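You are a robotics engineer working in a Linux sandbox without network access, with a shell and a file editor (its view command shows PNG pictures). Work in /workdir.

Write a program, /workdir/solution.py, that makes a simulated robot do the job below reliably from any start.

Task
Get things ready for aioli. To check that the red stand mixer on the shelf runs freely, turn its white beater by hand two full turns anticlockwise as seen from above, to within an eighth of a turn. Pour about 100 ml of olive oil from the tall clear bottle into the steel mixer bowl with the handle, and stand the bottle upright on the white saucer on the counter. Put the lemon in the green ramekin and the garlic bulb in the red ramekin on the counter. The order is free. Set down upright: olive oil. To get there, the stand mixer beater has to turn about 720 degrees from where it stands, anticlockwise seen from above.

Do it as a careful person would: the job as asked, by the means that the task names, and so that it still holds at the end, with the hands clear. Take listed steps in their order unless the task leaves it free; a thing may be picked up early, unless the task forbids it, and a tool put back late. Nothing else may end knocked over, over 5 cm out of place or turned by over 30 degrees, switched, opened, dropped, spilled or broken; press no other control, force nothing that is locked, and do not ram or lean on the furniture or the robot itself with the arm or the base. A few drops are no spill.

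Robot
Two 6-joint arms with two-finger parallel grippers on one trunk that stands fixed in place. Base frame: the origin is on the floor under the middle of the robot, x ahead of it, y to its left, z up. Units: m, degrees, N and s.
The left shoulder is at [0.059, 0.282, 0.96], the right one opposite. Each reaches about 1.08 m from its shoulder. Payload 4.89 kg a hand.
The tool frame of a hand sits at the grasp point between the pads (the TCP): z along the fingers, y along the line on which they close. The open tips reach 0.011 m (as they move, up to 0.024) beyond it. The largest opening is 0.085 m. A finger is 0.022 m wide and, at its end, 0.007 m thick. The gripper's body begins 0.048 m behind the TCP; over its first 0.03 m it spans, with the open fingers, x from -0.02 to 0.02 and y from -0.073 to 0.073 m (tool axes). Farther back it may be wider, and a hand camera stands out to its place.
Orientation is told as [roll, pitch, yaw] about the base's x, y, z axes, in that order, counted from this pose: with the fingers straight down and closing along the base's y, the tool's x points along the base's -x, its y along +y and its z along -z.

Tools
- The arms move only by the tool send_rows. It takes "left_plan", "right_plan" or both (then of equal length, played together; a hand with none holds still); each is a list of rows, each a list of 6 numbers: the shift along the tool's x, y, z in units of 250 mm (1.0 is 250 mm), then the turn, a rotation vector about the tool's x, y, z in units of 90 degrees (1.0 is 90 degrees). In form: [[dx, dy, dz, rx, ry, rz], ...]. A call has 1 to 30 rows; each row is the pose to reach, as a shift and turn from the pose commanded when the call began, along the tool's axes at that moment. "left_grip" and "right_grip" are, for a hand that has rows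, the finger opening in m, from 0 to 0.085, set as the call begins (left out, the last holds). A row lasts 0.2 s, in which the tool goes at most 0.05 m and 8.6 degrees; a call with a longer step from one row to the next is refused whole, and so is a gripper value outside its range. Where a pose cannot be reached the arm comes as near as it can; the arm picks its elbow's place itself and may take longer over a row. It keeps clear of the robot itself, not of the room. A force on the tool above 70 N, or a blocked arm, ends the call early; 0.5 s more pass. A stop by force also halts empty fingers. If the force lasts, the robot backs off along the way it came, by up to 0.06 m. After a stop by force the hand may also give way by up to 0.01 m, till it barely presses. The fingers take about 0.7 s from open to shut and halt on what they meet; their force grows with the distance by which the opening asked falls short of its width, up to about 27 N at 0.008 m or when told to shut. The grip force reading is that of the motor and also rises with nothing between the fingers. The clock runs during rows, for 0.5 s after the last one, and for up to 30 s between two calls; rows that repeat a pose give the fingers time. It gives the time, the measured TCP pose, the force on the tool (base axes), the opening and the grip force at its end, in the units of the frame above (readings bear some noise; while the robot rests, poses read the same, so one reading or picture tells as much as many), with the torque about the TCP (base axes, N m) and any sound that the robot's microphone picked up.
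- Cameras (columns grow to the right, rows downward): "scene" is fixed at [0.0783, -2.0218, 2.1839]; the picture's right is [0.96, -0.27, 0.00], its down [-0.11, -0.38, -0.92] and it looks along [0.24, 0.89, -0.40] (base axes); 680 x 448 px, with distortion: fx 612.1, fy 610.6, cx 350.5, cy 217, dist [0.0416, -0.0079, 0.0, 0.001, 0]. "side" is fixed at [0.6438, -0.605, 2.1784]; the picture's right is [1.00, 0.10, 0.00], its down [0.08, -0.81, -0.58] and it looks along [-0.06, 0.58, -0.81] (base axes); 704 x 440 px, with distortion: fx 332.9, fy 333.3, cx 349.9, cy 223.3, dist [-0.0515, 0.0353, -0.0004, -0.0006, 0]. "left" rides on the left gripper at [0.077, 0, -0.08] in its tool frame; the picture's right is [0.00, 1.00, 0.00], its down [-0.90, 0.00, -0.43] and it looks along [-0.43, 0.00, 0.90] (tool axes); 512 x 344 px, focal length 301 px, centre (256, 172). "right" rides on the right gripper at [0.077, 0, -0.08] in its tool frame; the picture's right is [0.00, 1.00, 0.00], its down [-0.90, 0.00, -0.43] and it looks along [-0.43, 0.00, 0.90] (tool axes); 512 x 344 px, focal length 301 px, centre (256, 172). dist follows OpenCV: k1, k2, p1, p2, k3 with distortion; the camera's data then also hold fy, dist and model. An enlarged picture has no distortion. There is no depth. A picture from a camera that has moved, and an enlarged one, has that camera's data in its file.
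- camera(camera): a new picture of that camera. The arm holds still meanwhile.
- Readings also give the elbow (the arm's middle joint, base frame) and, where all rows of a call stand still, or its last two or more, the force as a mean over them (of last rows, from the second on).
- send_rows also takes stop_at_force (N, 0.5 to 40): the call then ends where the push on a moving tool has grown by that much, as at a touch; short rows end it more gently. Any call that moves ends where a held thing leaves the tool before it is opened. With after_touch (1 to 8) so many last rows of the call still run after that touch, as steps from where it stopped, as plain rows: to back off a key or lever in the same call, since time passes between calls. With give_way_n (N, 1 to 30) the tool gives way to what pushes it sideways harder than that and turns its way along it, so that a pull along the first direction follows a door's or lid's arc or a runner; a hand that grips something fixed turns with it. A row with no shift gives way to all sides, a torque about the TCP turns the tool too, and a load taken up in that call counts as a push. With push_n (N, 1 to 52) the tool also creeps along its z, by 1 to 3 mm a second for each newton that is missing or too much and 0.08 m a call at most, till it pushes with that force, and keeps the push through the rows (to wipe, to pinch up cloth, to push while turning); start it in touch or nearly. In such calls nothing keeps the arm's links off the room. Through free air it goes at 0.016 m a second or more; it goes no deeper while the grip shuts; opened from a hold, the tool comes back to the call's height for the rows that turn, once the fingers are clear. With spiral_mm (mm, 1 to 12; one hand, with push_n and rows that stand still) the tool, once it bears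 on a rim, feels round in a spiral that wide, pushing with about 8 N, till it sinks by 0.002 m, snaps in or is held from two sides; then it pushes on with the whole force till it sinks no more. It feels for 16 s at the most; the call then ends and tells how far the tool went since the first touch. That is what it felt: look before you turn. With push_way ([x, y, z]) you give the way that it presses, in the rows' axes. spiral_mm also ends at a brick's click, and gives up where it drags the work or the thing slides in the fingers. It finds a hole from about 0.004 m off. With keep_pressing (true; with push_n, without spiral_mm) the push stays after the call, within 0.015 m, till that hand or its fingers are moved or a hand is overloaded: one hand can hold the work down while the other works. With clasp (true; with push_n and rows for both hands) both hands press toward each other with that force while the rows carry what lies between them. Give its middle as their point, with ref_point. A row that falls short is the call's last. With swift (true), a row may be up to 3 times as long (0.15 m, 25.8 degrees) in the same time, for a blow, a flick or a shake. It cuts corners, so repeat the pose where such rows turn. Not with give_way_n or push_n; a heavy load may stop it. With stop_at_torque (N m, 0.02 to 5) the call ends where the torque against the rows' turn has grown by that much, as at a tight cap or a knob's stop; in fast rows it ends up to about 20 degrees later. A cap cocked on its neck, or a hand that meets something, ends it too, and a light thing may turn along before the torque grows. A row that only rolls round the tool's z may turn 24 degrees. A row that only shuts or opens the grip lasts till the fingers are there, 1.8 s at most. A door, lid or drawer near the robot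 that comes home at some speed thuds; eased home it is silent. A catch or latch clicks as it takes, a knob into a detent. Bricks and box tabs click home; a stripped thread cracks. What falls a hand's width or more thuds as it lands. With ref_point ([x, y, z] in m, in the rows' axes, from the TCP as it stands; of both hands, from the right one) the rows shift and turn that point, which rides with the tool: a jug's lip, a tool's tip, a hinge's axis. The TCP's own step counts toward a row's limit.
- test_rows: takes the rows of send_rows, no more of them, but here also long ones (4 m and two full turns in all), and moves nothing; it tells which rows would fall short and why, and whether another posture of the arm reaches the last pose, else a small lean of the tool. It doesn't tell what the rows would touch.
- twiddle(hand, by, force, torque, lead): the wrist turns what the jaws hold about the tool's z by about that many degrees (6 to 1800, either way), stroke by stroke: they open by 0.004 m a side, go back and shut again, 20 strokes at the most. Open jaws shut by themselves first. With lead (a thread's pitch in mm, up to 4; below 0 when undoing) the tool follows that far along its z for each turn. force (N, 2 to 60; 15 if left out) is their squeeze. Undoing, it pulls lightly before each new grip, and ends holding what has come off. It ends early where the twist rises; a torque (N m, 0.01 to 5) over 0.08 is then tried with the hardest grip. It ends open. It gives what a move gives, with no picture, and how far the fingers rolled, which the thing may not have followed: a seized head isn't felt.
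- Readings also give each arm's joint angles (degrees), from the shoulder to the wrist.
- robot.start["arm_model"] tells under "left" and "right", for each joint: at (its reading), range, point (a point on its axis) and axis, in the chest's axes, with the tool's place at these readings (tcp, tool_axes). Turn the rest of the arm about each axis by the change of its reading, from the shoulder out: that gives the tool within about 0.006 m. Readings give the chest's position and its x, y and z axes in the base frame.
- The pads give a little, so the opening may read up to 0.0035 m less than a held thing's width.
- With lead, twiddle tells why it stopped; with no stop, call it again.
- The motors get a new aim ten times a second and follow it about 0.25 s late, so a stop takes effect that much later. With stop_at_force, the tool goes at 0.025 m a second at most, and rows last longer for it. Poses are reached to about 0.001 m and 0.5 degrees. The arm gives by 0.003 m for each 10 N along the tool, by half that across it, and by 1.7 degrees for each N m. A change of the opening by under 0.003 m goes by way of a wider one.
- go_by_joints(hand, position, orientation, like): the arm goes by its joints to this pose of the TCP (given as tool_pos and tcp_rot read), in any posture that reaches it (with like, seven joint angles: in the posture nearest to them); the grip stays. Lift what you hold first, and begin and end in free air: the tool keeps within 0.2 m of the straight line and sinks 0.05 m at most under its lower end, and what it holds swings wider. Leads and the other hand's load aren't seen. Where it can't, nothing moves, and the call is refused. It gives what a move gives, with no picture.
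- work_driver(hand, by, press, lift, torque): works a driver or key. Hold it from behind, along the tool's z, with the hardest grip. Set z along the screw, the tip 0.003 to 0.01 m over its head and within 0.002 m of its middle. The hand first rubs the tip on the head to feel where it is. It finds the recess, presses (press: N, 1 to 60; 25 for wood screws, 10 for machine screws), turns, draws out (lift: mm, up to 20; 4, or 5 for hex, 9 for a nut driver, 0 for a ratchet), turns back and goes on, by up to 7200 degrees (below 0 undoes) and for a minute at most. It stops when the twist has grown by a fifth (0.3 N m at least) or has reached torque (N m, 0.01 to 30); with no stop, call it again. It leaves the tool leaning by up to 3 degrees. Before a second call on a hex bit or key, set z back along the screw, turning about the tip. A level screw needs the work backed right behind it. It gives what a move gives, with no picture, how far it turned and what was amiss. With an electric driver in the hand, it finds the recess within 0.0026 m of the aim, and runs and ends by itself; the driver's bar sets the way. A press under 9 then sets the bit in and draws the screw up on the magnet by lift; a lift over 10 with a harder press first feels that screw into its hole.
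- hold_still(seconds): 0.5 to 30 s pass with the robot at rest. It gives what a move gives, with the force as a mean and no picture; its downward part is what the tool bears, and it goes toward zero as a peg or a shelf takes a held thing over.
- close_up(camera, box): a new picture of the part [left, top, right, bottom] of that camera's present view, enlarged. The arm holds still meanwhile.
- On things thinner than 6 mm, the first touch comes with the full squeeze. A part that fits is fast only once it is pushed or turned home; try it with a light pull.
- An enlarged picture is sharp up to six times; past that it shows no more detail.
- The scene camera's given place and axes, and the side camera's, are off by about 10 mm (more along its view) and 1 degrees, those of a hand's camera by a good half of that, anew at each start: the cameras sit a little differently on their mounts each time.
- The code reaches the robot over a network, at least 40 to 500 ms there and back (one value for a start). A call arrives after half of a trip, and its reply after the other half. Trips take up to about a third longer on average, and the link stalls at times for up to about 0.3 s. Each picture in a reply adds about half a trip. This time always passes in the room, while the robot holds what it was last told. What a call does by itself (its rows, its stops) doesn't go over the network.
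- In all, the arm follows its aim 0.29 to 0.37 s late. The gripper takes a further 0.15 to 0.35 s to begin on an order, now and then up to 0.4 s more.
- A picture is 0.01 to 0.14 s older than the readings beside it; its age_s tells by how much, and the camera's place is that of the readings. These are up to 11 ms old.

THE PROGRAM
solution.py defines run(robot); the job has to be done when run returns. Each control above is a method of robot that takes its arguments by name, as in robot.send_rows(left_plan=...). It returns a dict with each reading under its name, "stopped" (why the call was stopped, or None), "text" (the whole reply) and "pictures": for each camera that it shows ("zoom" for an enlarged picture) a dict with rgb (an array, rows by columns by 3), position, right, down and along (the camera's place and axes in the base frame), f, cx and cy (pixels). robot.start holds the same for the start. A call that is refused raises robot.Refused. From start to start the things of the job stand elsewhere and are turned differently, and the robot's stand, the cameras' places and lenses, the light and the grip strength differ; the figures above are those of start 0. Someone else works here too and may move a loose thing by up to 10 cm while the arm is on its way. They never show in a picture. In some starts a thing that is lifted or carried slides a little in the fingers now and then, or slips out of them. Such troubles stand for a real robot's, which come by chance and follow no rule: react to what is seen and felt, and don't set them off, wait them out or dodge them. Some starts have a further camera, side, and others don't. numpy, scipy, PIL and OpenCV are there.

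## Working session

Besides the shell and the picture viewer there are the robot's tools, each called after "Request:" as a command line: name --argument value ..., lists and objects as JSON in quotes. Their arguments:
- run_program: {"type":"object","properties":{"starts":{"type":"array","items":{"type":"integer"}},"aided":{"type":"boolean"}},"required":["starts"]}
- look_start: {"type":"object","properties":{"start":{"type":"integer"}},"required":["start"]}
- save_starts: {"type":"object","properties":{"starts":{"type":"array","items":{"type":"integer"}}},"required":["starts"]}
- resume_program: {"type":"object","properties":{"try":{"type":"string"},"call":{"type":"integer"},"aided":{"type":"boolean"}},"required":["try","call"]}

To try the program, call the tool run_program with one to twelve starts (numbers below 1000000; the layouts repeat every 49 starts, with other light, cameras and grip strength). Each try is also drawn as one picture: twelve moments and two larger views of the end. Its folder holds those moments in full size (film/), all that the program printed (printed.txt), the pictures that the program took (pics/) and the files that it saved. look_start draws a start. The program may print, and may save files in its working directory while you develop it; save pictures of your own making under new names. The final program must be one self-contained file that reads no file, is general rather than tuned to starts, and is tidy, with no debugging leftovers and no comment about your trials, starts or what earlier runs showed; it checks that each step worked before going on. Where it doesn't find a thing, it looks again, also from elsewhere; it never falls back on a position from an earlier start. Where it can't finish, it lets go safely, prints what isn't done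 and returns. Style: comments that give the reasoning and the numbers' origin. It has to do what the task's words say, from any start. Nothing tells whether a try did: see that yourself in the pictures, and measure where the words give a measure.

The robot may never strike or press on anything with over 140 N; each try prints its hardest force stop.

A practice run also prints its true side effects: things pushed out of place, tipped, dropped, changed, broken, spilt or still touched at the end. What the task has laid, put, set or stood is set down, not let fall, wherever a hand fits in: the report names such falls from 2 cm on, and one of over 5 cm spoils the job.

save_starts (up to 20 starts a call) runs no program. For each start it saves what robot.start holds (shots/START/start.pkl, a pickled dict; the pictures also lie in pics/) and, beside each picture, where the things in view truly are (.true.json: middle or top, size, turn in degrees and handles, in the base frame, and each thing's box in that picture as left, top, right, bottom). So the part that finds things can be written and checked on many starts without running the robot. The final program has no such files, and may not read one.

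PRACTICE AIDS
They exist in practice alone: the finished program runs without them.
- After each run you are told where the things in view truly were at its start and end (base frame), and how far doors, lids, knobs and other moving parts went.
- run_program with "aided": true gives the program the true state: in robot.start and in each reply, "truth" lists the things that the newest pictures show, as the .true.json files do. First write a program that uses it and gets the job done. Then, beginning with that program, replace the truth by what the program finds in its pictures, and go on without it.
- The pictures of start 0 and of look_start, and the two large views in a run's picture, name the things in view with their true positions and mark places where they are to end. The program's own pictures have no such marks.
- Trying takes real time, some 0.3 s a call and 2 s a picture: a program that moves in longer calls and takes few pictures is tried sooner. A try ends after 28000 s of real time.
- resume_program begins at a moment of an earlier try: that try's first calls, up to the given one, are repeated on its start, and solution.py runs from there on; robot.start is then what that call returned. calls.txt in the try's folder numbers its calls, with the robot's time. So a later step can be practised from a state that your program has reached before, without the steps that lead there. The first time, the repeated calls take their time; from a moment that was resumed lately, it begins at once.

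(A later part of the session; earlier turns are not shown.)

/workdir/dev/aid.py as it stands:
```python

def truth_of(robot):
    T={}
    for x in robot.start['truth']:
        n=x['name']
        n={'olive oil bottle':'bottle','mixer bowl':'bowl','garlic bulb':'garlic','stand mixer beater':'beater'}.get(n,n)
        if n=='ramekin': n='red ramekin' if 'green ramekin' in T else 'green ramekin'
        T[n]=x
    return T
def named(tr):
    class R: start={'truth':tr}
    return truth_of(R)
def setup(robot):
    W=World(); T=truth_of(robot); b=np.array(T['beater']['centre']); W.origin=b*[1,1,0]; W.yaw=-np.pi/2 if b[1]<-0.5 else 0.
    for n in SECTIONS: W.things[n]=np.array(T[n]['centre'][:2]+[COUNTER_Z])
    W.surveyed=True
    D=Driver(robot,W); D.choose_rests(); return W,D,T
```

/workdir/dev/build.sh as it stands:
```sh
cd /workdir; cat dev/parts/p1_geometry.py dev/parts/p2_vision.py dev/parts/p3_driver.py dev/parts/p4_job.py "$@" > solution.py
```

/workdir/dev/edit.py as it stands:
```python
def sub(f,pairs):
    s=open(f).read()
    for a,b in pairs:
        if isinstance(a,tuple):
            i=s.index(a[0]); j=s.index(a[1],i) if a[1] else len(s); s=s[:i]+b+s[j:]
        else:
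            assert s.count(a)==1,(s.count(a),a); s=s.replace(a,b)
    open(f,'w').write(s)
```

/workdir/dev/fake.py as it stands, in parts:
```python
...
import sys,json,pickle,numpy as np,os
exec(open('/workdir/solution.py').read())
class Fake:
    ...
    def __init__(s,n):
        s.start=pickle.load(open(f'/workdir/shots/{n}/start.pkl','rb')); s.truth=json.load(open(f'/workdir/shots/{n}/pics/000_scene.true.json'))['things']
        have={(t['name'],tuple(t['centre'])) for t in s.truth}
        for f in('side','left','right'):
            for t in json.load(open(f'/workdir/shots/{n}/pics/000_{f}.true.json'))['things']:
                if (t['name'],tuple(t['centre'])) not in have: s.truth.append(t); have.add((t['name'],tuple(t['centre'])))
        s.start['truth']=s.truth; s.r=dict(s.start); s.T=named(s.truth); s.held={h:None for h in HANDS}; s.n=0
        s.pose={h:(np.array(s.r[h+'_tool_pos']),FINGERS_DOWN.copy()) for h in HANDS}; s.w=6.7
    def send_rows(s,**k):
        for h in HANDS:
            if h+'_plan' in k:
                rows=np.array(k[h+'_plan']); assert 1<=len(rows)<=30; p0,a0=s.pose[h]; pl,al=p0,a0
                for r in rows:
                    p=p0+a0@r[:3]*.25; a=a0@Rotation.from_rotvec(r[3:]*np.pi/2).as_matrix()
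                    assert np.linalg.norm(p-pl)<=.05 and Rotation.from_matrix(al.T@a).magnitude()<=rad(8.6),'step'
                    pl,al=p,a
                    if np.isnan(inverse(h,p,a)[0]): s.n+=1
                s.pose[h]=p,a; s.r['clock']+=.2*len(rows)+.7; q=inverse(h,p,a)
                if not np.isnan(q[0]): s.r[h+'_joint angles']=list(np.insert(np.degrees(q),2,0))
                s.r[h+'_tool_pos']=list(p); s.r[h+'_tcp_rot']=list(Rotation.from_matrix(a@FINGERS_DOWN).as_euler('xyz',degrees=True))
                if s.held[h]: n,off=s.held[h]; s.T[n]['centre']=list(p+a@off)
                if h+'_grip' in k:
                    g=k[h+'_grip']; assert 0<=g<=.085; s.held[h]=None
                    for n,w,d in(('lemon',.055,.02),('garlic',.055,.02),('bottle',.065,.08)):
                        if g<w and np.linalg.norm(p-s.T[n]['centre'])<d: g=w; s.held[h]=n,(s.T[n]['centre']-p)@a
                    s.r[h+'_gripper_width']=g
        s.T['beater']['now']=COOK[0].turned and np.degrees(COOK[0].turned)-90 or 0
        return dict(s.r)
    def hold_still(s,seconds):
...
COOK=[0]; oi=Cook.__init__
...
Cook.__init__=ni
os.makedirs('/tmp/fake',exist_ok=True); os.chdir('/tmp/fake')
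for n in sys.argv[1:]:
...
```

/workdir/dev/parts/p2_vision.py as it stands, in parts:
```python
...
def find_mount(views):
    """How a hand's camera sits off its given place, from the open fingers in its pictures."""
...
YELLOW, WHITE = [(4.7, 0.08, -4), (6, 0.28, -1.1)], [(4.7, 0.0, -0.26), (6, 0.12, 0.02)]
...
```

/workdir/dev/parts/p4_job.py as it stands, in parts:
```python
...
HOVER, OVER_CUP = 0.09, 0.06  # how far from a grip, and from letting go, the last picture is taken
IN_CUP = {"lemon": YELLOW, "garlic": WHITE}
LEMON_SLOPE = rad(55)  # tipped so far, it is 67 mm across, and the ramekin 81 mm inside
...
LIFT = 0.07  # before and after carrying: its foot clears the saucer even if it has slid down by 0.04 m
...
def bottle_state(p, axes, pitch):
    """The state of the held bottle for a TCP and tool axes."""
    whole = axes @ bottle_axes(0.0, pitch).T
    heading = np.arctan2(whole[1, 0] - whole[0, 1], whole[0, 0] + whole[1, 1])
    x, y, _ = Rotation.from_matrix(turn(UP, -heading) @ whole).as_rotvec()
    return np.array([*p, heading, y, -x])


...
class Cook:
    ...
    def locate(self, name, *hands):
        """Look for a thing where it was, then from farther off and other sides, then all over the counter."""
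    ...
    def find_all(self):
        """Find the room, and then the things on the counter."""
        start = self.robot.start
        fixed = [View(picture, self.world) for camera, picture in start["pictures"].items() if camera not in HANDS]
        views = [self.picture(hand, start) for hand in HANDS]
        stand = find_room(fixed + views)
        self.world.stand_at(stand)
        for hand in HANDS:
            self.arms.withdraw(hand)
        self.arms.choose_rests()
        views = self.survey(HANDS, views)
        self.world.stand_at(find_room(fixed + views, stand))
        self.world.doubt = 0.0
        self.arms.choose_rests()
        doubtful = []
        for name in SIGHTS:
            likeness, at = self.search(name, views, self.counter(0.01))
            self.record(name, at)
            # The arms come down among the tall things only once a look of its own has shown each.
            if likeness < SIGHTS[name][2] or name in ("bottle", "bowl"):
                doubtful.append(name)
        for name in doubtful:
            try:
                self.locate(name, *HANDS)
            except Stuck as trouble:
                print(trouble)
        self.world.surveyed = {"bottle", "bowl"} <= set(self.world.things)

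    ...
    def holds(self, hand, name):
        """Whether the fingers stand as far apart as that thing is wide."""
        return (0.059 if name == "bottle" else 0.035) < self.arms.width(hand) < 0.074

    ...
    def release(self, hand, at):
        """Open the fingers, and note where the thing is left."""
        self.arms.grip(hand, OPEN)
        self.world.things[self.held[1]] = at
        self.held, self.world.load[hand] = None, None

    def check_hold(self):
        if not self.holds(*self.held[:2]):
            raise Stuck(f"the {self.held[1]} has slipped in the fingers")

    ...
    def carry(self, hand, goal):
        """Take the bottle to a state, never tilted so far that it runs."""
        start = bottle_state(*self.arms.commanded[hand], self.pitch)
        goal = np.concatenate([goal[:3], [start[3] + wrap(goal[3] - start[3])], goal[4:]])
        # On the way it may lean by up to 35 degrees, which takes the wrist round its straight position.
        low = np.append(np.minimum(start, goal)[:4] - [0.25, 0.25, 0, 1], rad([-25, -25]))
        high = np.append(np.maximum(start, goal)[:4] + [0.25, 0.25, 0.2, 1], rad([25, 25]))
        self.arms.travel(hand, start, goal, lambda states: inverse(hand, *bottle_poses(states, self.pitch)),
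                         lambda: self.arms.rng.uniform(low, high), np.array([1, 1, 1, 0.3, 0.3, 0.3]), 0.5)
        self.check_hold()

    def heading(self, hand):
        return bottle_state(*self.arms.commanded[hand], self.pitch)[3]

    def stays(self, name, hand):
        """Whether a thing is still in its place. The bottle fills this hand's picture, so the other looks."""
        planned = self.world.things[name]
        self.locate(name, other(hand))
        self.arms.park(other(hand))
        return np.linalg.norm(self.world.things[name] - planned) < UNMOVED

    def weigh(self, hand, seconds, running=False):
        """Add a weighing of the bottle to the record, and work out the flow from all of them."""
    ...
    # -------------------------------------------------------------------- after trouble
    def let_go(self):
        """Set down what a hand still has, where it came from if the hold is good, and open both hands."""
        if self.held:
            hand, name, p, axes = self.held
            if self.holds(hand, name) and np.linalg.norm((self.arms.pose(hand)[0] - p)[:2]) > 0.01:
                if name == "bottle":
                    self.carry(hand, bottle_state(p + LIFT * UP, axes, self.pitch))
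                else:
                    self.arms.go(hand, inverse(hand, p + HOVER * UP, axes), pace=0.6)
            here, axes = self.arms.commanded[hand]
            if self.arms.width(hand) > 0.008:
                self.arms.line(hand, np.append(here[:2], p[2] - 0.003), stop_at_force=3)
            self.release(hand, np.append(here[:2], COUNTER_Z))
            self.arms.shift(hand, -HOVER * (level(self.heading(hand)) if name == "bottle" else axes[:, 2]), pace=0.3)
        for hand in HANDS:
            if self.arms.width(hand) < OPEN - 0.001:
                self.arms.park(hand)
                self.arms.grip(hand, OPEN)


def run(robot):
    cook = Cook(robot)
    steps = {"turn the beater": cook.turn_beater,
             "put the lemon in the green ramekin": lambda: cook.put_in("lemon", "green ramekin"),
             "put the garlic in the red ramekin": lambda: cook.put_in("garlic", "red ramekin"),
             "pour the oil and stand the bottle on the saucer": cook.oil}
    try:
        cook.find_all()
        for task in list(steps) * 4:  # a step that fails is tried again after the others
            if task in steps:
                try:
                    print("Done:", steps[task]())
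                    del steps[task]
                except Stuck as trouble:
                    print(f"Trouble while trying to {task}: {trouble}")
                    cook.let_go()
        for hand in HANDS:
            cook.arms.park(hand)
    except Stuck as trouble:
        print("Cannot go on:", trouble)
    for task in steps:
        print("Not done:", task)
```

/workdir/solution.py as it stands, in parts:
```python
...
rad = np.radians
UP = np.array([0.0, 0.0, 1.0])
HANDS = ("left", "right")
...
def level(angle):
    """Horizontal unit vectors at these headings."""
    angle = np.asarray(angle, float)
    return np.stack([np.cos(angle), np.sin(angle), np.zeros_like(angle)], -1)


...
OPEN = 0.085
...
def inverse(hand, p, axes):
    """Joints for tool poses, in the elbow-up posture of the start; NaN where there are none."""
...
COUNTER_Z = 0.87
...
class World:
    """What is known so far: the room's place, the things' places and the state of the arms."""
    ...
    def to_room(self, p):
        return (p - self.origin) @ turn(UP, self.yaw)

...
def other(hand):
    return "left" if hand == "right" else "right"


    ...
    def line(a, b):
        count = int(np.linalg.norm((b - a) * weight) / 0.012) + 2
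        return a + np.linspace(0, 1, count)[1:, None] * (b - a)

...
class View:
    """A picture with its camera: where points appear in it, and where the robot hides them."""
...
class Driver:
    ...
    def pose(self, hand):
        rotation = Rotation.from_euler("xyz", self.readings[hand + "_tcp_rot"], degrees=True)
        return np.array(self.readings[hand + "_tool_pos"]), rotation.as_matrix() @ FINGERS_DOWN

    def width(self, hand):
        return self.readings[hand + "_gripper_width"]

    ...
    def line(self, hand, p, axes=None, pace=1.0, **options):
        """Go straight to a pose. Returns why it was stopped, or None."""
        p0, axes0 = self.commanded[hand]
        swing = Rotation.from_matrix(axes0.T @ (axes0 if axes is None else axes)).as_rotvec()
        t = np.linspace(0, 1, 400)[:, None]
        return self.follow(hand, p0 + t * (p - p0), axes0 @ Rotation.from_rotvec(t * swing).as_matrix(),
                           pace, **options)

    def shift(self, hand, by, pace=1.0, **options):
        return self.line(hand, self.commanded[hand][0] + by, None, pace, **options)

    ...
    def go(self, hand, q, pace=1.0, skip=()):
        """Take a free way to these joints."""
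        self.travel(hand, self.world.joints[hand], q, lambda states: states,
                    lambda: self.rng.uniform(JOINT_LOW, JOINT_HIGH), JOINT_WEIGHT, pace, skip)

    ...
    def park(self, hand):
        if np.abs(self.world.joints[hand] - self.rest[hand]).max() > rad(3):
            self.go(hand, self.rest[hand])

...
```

View /tmp/a.png

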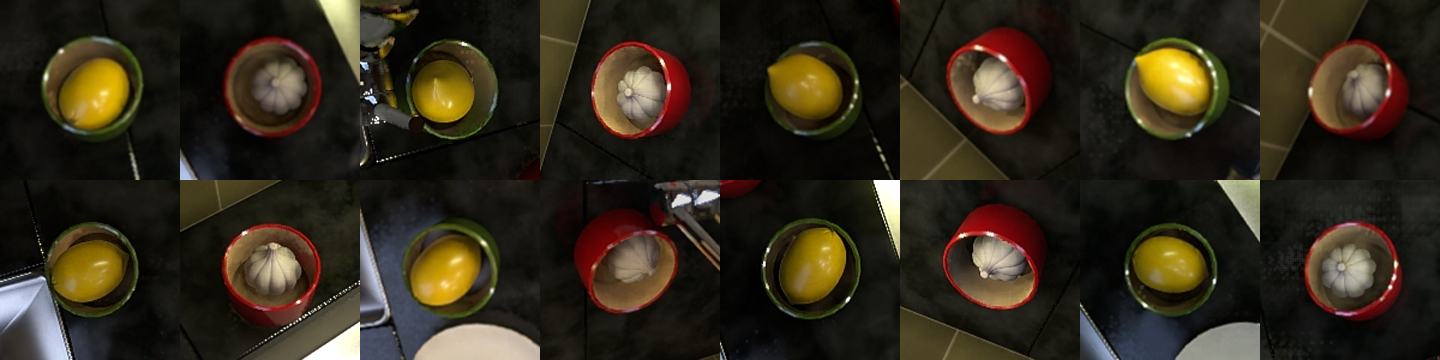

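```bash
cd /workdir/dev; python3 - <<'E'
from edit import sub
sub('parts/p4_job.py',[
('IN_CUP = {"lemon": YELLOW, "garlic": WHITE}','IN_CUP = {"lemon": YELLOW, "garlic": [(4.2, 0.0, -0.3), (6, 0.15, 0.02)]}  # white is duller down there'),
(("    def let_go(self):","        for hand in HANDS:\n            if self.arms.width(hand) < OPEN"),'''    def let_go(self):
        """Set down what a hand still has where it came from, and open both hands."""
        if self.held:
            hand, name, p, axes = self.held
            empty = self.arms.width(hand) < 0.008
            if not empty:
                if np.linalg.norm((self.arms.pose(hand)[0] - p)[:2]) > 0.01:
                    if name == "bottle":  # higher if it hangs by its neck
                        self.carry(hand, bottle_state(p + LIFT * (2 - self.holds(hand, name)) * UP, axes, self.pitch))
                    else:
                        self.arms.go(hand, inverse(hand, p + HOVER * UP, axes), pace=0.6)
                self.arms.line(hand, p - 0.002 * UP, stop_at_force=3)
            self.release(hand, np.append(self.arms.pose(hand)[0][:2], COUNTER_Z))
            if name == "bottle":  # it may stand between the fingers even if they have lost it
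                self.arms.shift(hand, -HOVER * level(self.heading(hand)), stop_at_force=10)
            elif not empty:
                self.arms.line(hand, p - HOVER * axes[:, 2], pace=0.4)
'''),
('''np.array([1, 1, 1, 0.3, 0.3, 0.3]), 0.5)
        self.check_hold()
''','''np.array([1, 1, 1, 0.3, 0.3, 0.3]), 0.5)
'''),
('''        planned = self.world.things[name]
        self.locate(name, other(hand))
        self.arms.park(other(hand))
''','''        planned = self.world.things[name]
        self.check_hold()
        self.locate(name, other(hand))
        self.arms.park(other(hand))
        self.check_hold()
'''),
("        for task in list(steps) * 4:  # a step that fails is tried again after the others\n","        # A step gets three tries, and a last one after the others.\n        for task in [task for task in steps for _ in range(3)] + list(steps):\n"),
])
E
cat > spy.py <<'E'

# ---- development logging
import pickle,time,traceback
def _named(tr):
    T={}
    for x in tr or []:
        n={'olive oil bottle':'bottle','mixer bowl':'bowl','garlic bulb':'garlic','stand mixer beater':'beater'}.get(x['name'],x['name'])
        T.setdefault(n,[]).append(x)
    return T
_run=run
def run(robot):
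    np.set_printoptions(precision=3,suppress=True,linewidth=200); LOG=open('log.txt','w',buffering=1); S={'pics':[],'clock':0,'truth':{},'n':0}; t0=time.time()
    def say(*a): print(f"{S['clock']:.0f}s c{S['n']} p{len(S['pics'])-1}",*a,file=LOG)
    class R:
        Refused=robot.Refused; start=robot.start
        def __getattr__(s,k):
            def f(**kw):
                r=getattr(robot,k)(**kw); S['n']+=1; S['clock']=r.get('clock',S['clock']); S['reply']=r
                if r.get('truth'): S['truth']=_named(r['truth'])
                if r.get('stopped'): say('stopped',str(r['stopped'])[:100])
                if 'thud' in r.get('text',''): say('SOUND',[l for l in r['text'].splitlines() if 'thud' in l])
                return r
            return f
    def spy(cls,name,show):
        old=getattr(cls,name)
        def new(s,*a,**k):
            try: r=old(s,*a,**k)
            except Stuck as e: say(name,'STUCK',e); raise
            x=show(s,a,r)
            if x is not None: say(name,x)
            return r
        setattr(cls,name,new)
    def pic(s,a,r):
        S['cook']=s; W=s.world; h=a[0]; rep=a[1] if len(a)>1 else S['reply']
        S['pics'].append(dict(hand=h,pic=rep['pictures'][h],truth=rep.get('truth'),opening=dict(W.opening),joints=dict(W.joints),load=dict(W.load),clock=S['clock'],tag=''))
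    spy(Cook,'picture',pic)
    spy(Cook,'find_all',lambda s,a,r:(s.world.origin,round(np.degrees(s.world.yaw),1),s.world.things,s.world.surveyed,'real',round(time.time()-t0)))
    spy(Cook,'find_beater',lambda s,a,r:s.world.origin)
    spy(Cook,'read_beater',lambda s,a,r:round(np.degrees(r)))
    spy(Cook,'recognise',lambda s,a,r:(a[0],bool(r)) if not r else None)
    spy(Cook,'take',lambda s,a,r:(a[0],a[1],r,s.arms.width(a[0])))
    spy(Cook,'release',lambda s,a,r:(a[0],s.arms.pose(a[0])[0],s.arms.pose(a[0])[1][:,2]))
    spy(Cook,'check_hold',lambda s,a,r:None)
    spy(Cook,'lies_in',lambda s,a,r:(a[0],r))
    spy(Cook,'let_go',lambda s,a,r:'')
    spy(Cook,'weigh',lambda s,a,r:(np.round(s.weighings[-1],2),round(s.flow,2),s.arms.width(a[0])))
    spy(Driver,'travel',lambda s,a,r:None)
    g=globals(); old=g['find_thing']
    def ft(name,views,places):
        r=old(name,views,places); T=S['truth'].get('ramekin' if 'ramekin' in name else name,[])
        e=min([np.linalg.norm(np.array(t['centre'][:2])-(name=='bowl')*0.0185*level(rad(t.get('yaw',0)))[:2]-r[1][:2]) for t in T],default=-.001)
        say('  find',name,len(views),len(places),round(float(r[0]),2),r[1],'err',round(e*1000)); return r
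    g['find_thing']=ft
    try: _run(R())
    except Exception: traceback.print_exc(file=LOG); print('CRASH')
    say('end real',round(time.time()-t0)); W=S['cook'].world
    pickle.dump(dict(start=robot.start,log=S['pics'],origin=W.origin,yaw=W.yaw,mounts=W.mounts),open('views.pkl','wb'))
E
python3 - <<'E'
s=open('/workdir/dev/fake.py').read()
s=s.replace("exec(open('/workdir/solution.py').read())","exec(open('/workdir/solution.py').read()); exec(open('/workdir/dev/aid.py').read())")
s=s.replace("os.makedirs('/tmp/fake'","""def find_mount(v): return np.zeros(6)
def find_room(v,near=None):
    W=World(); b=np.array(f.T['beater']['centre']); W.origin=b*[1,1,0]; W.yaw=-np.pi/2 if b[1]<-0.5 else 0.; return np.array([*W.to_room(np.zeros(3))[:2],-W.yaw])
def find_thing(name,views,places):
    t=f.T[name]; y=rad(t.get('yaw',0))
    if name=='beater': return .8,np.array([*t['centre'][:2],0,COOK[0].world.yaw+rad(90+t['now'])])
    return .8,np.array([*(np.array([*t['centre'][:2],places[0][2]])-(name=='bowl')*0.0185*level(y)),y])
View.share=lambda s,c:np.ones((344,512),'f4')
os.makedirs('/tmp/fake'""")
s=s.replace("s.T[n]['centre']=list(p+a@off)","s.T[n]['centre']=list(p+a@off)")
s=s.replace("s.r[h+'_gripper_width']=g\n","s.r[h+'_gripper_width']=g\n                if k.get('stop_at_force')==4 and s.held[h]: return dict(s.r,stopped='touch')\n")
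s=s.replace("s.r=dict(s.start)","s.r=dict(s.start,stopped=None)")
open('/workdir/dev/fake.py','w').write(s)
E
sh build.sh; export OMP_NUM_THREADS=1 OPENBLAS_NUM_THREADS=1; time (python3 - 0 9 < fake.py & python3 - 35 18 < fake.py; wait)
```

```text
== start 35
Done: the beater has turned 720 degrees
Done: the lemon is in the green ramekin
Done: the garlic is in the red ramekin
Done: 102 ml of oil are in the bowl, and the bottle stands on the saucer
rows without a pose 0
== start 18
Done: the beater has turned 720 degrees
Done: the lemon is in the green ramekin
Done: the garlic is in the red ramekin
Done: 102 ml of oil are in the bowl, and the bottle stands on the saucer
rows without a pose 0
== start 0
Done: the beater has turned 720 degrees
Done: the lemon is in the green ramekin
Done: the garlic is in the red ramekin
Done: 102 ml of oil are in the bowl, and the bottle stands on the saucer
rows without a pose 0
== start 9
Done: the beater has turned 720 degrees
Done: the lemon is in the green ramekin
Done: the garlic is in the red ramekin
Done: 102 ml of oil are in the bowl, and the bottle stands on the saucer
rows without a pose 0<string>:762: UserWarning: Gimbal lock detected. Setting third angle to zero since it is not possible to uniquely determine all angles.
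<string>:762: UserWarning: Gimbal lock detected. Setting third angle to zero since it is not possible to uniquely determine all angles.
<string>:774: UserWarning: Gimbal lock detected. Setting third angle to zero since it is not possible to uniquely determine all angles.
<string>:774: UserWarning: Gimbal lock detected. Setting third angle to zero since it is not possible to uniquely determine all angles.

real	0m50.325s
user	1m33.201s
sys	0m0.649s
```

```bash
cd /workdir/dev; python3 - <<'E'
from edit import sub
sub('spy.py',[("    g=globals(); old","    spy(Driver,'send',lambda s,a,r:('resync',(s.pose(a[0])[0]-a[1][-1]),np.degrees(Rotation.from_matrix(a[2][-1].T@s.pose(a[0])[1]).magnitude()).round(1)) if not r and np.abs(s.commanded[a[0]][0]-a[1][-1]).max()>0 else None)\n    g=globals(); old")])
E
sh build.sh dev/spy.py; python3 -c "import ast;ast.parse(open('/workdir/solution.py').read())"
```

```text
(no output)
```

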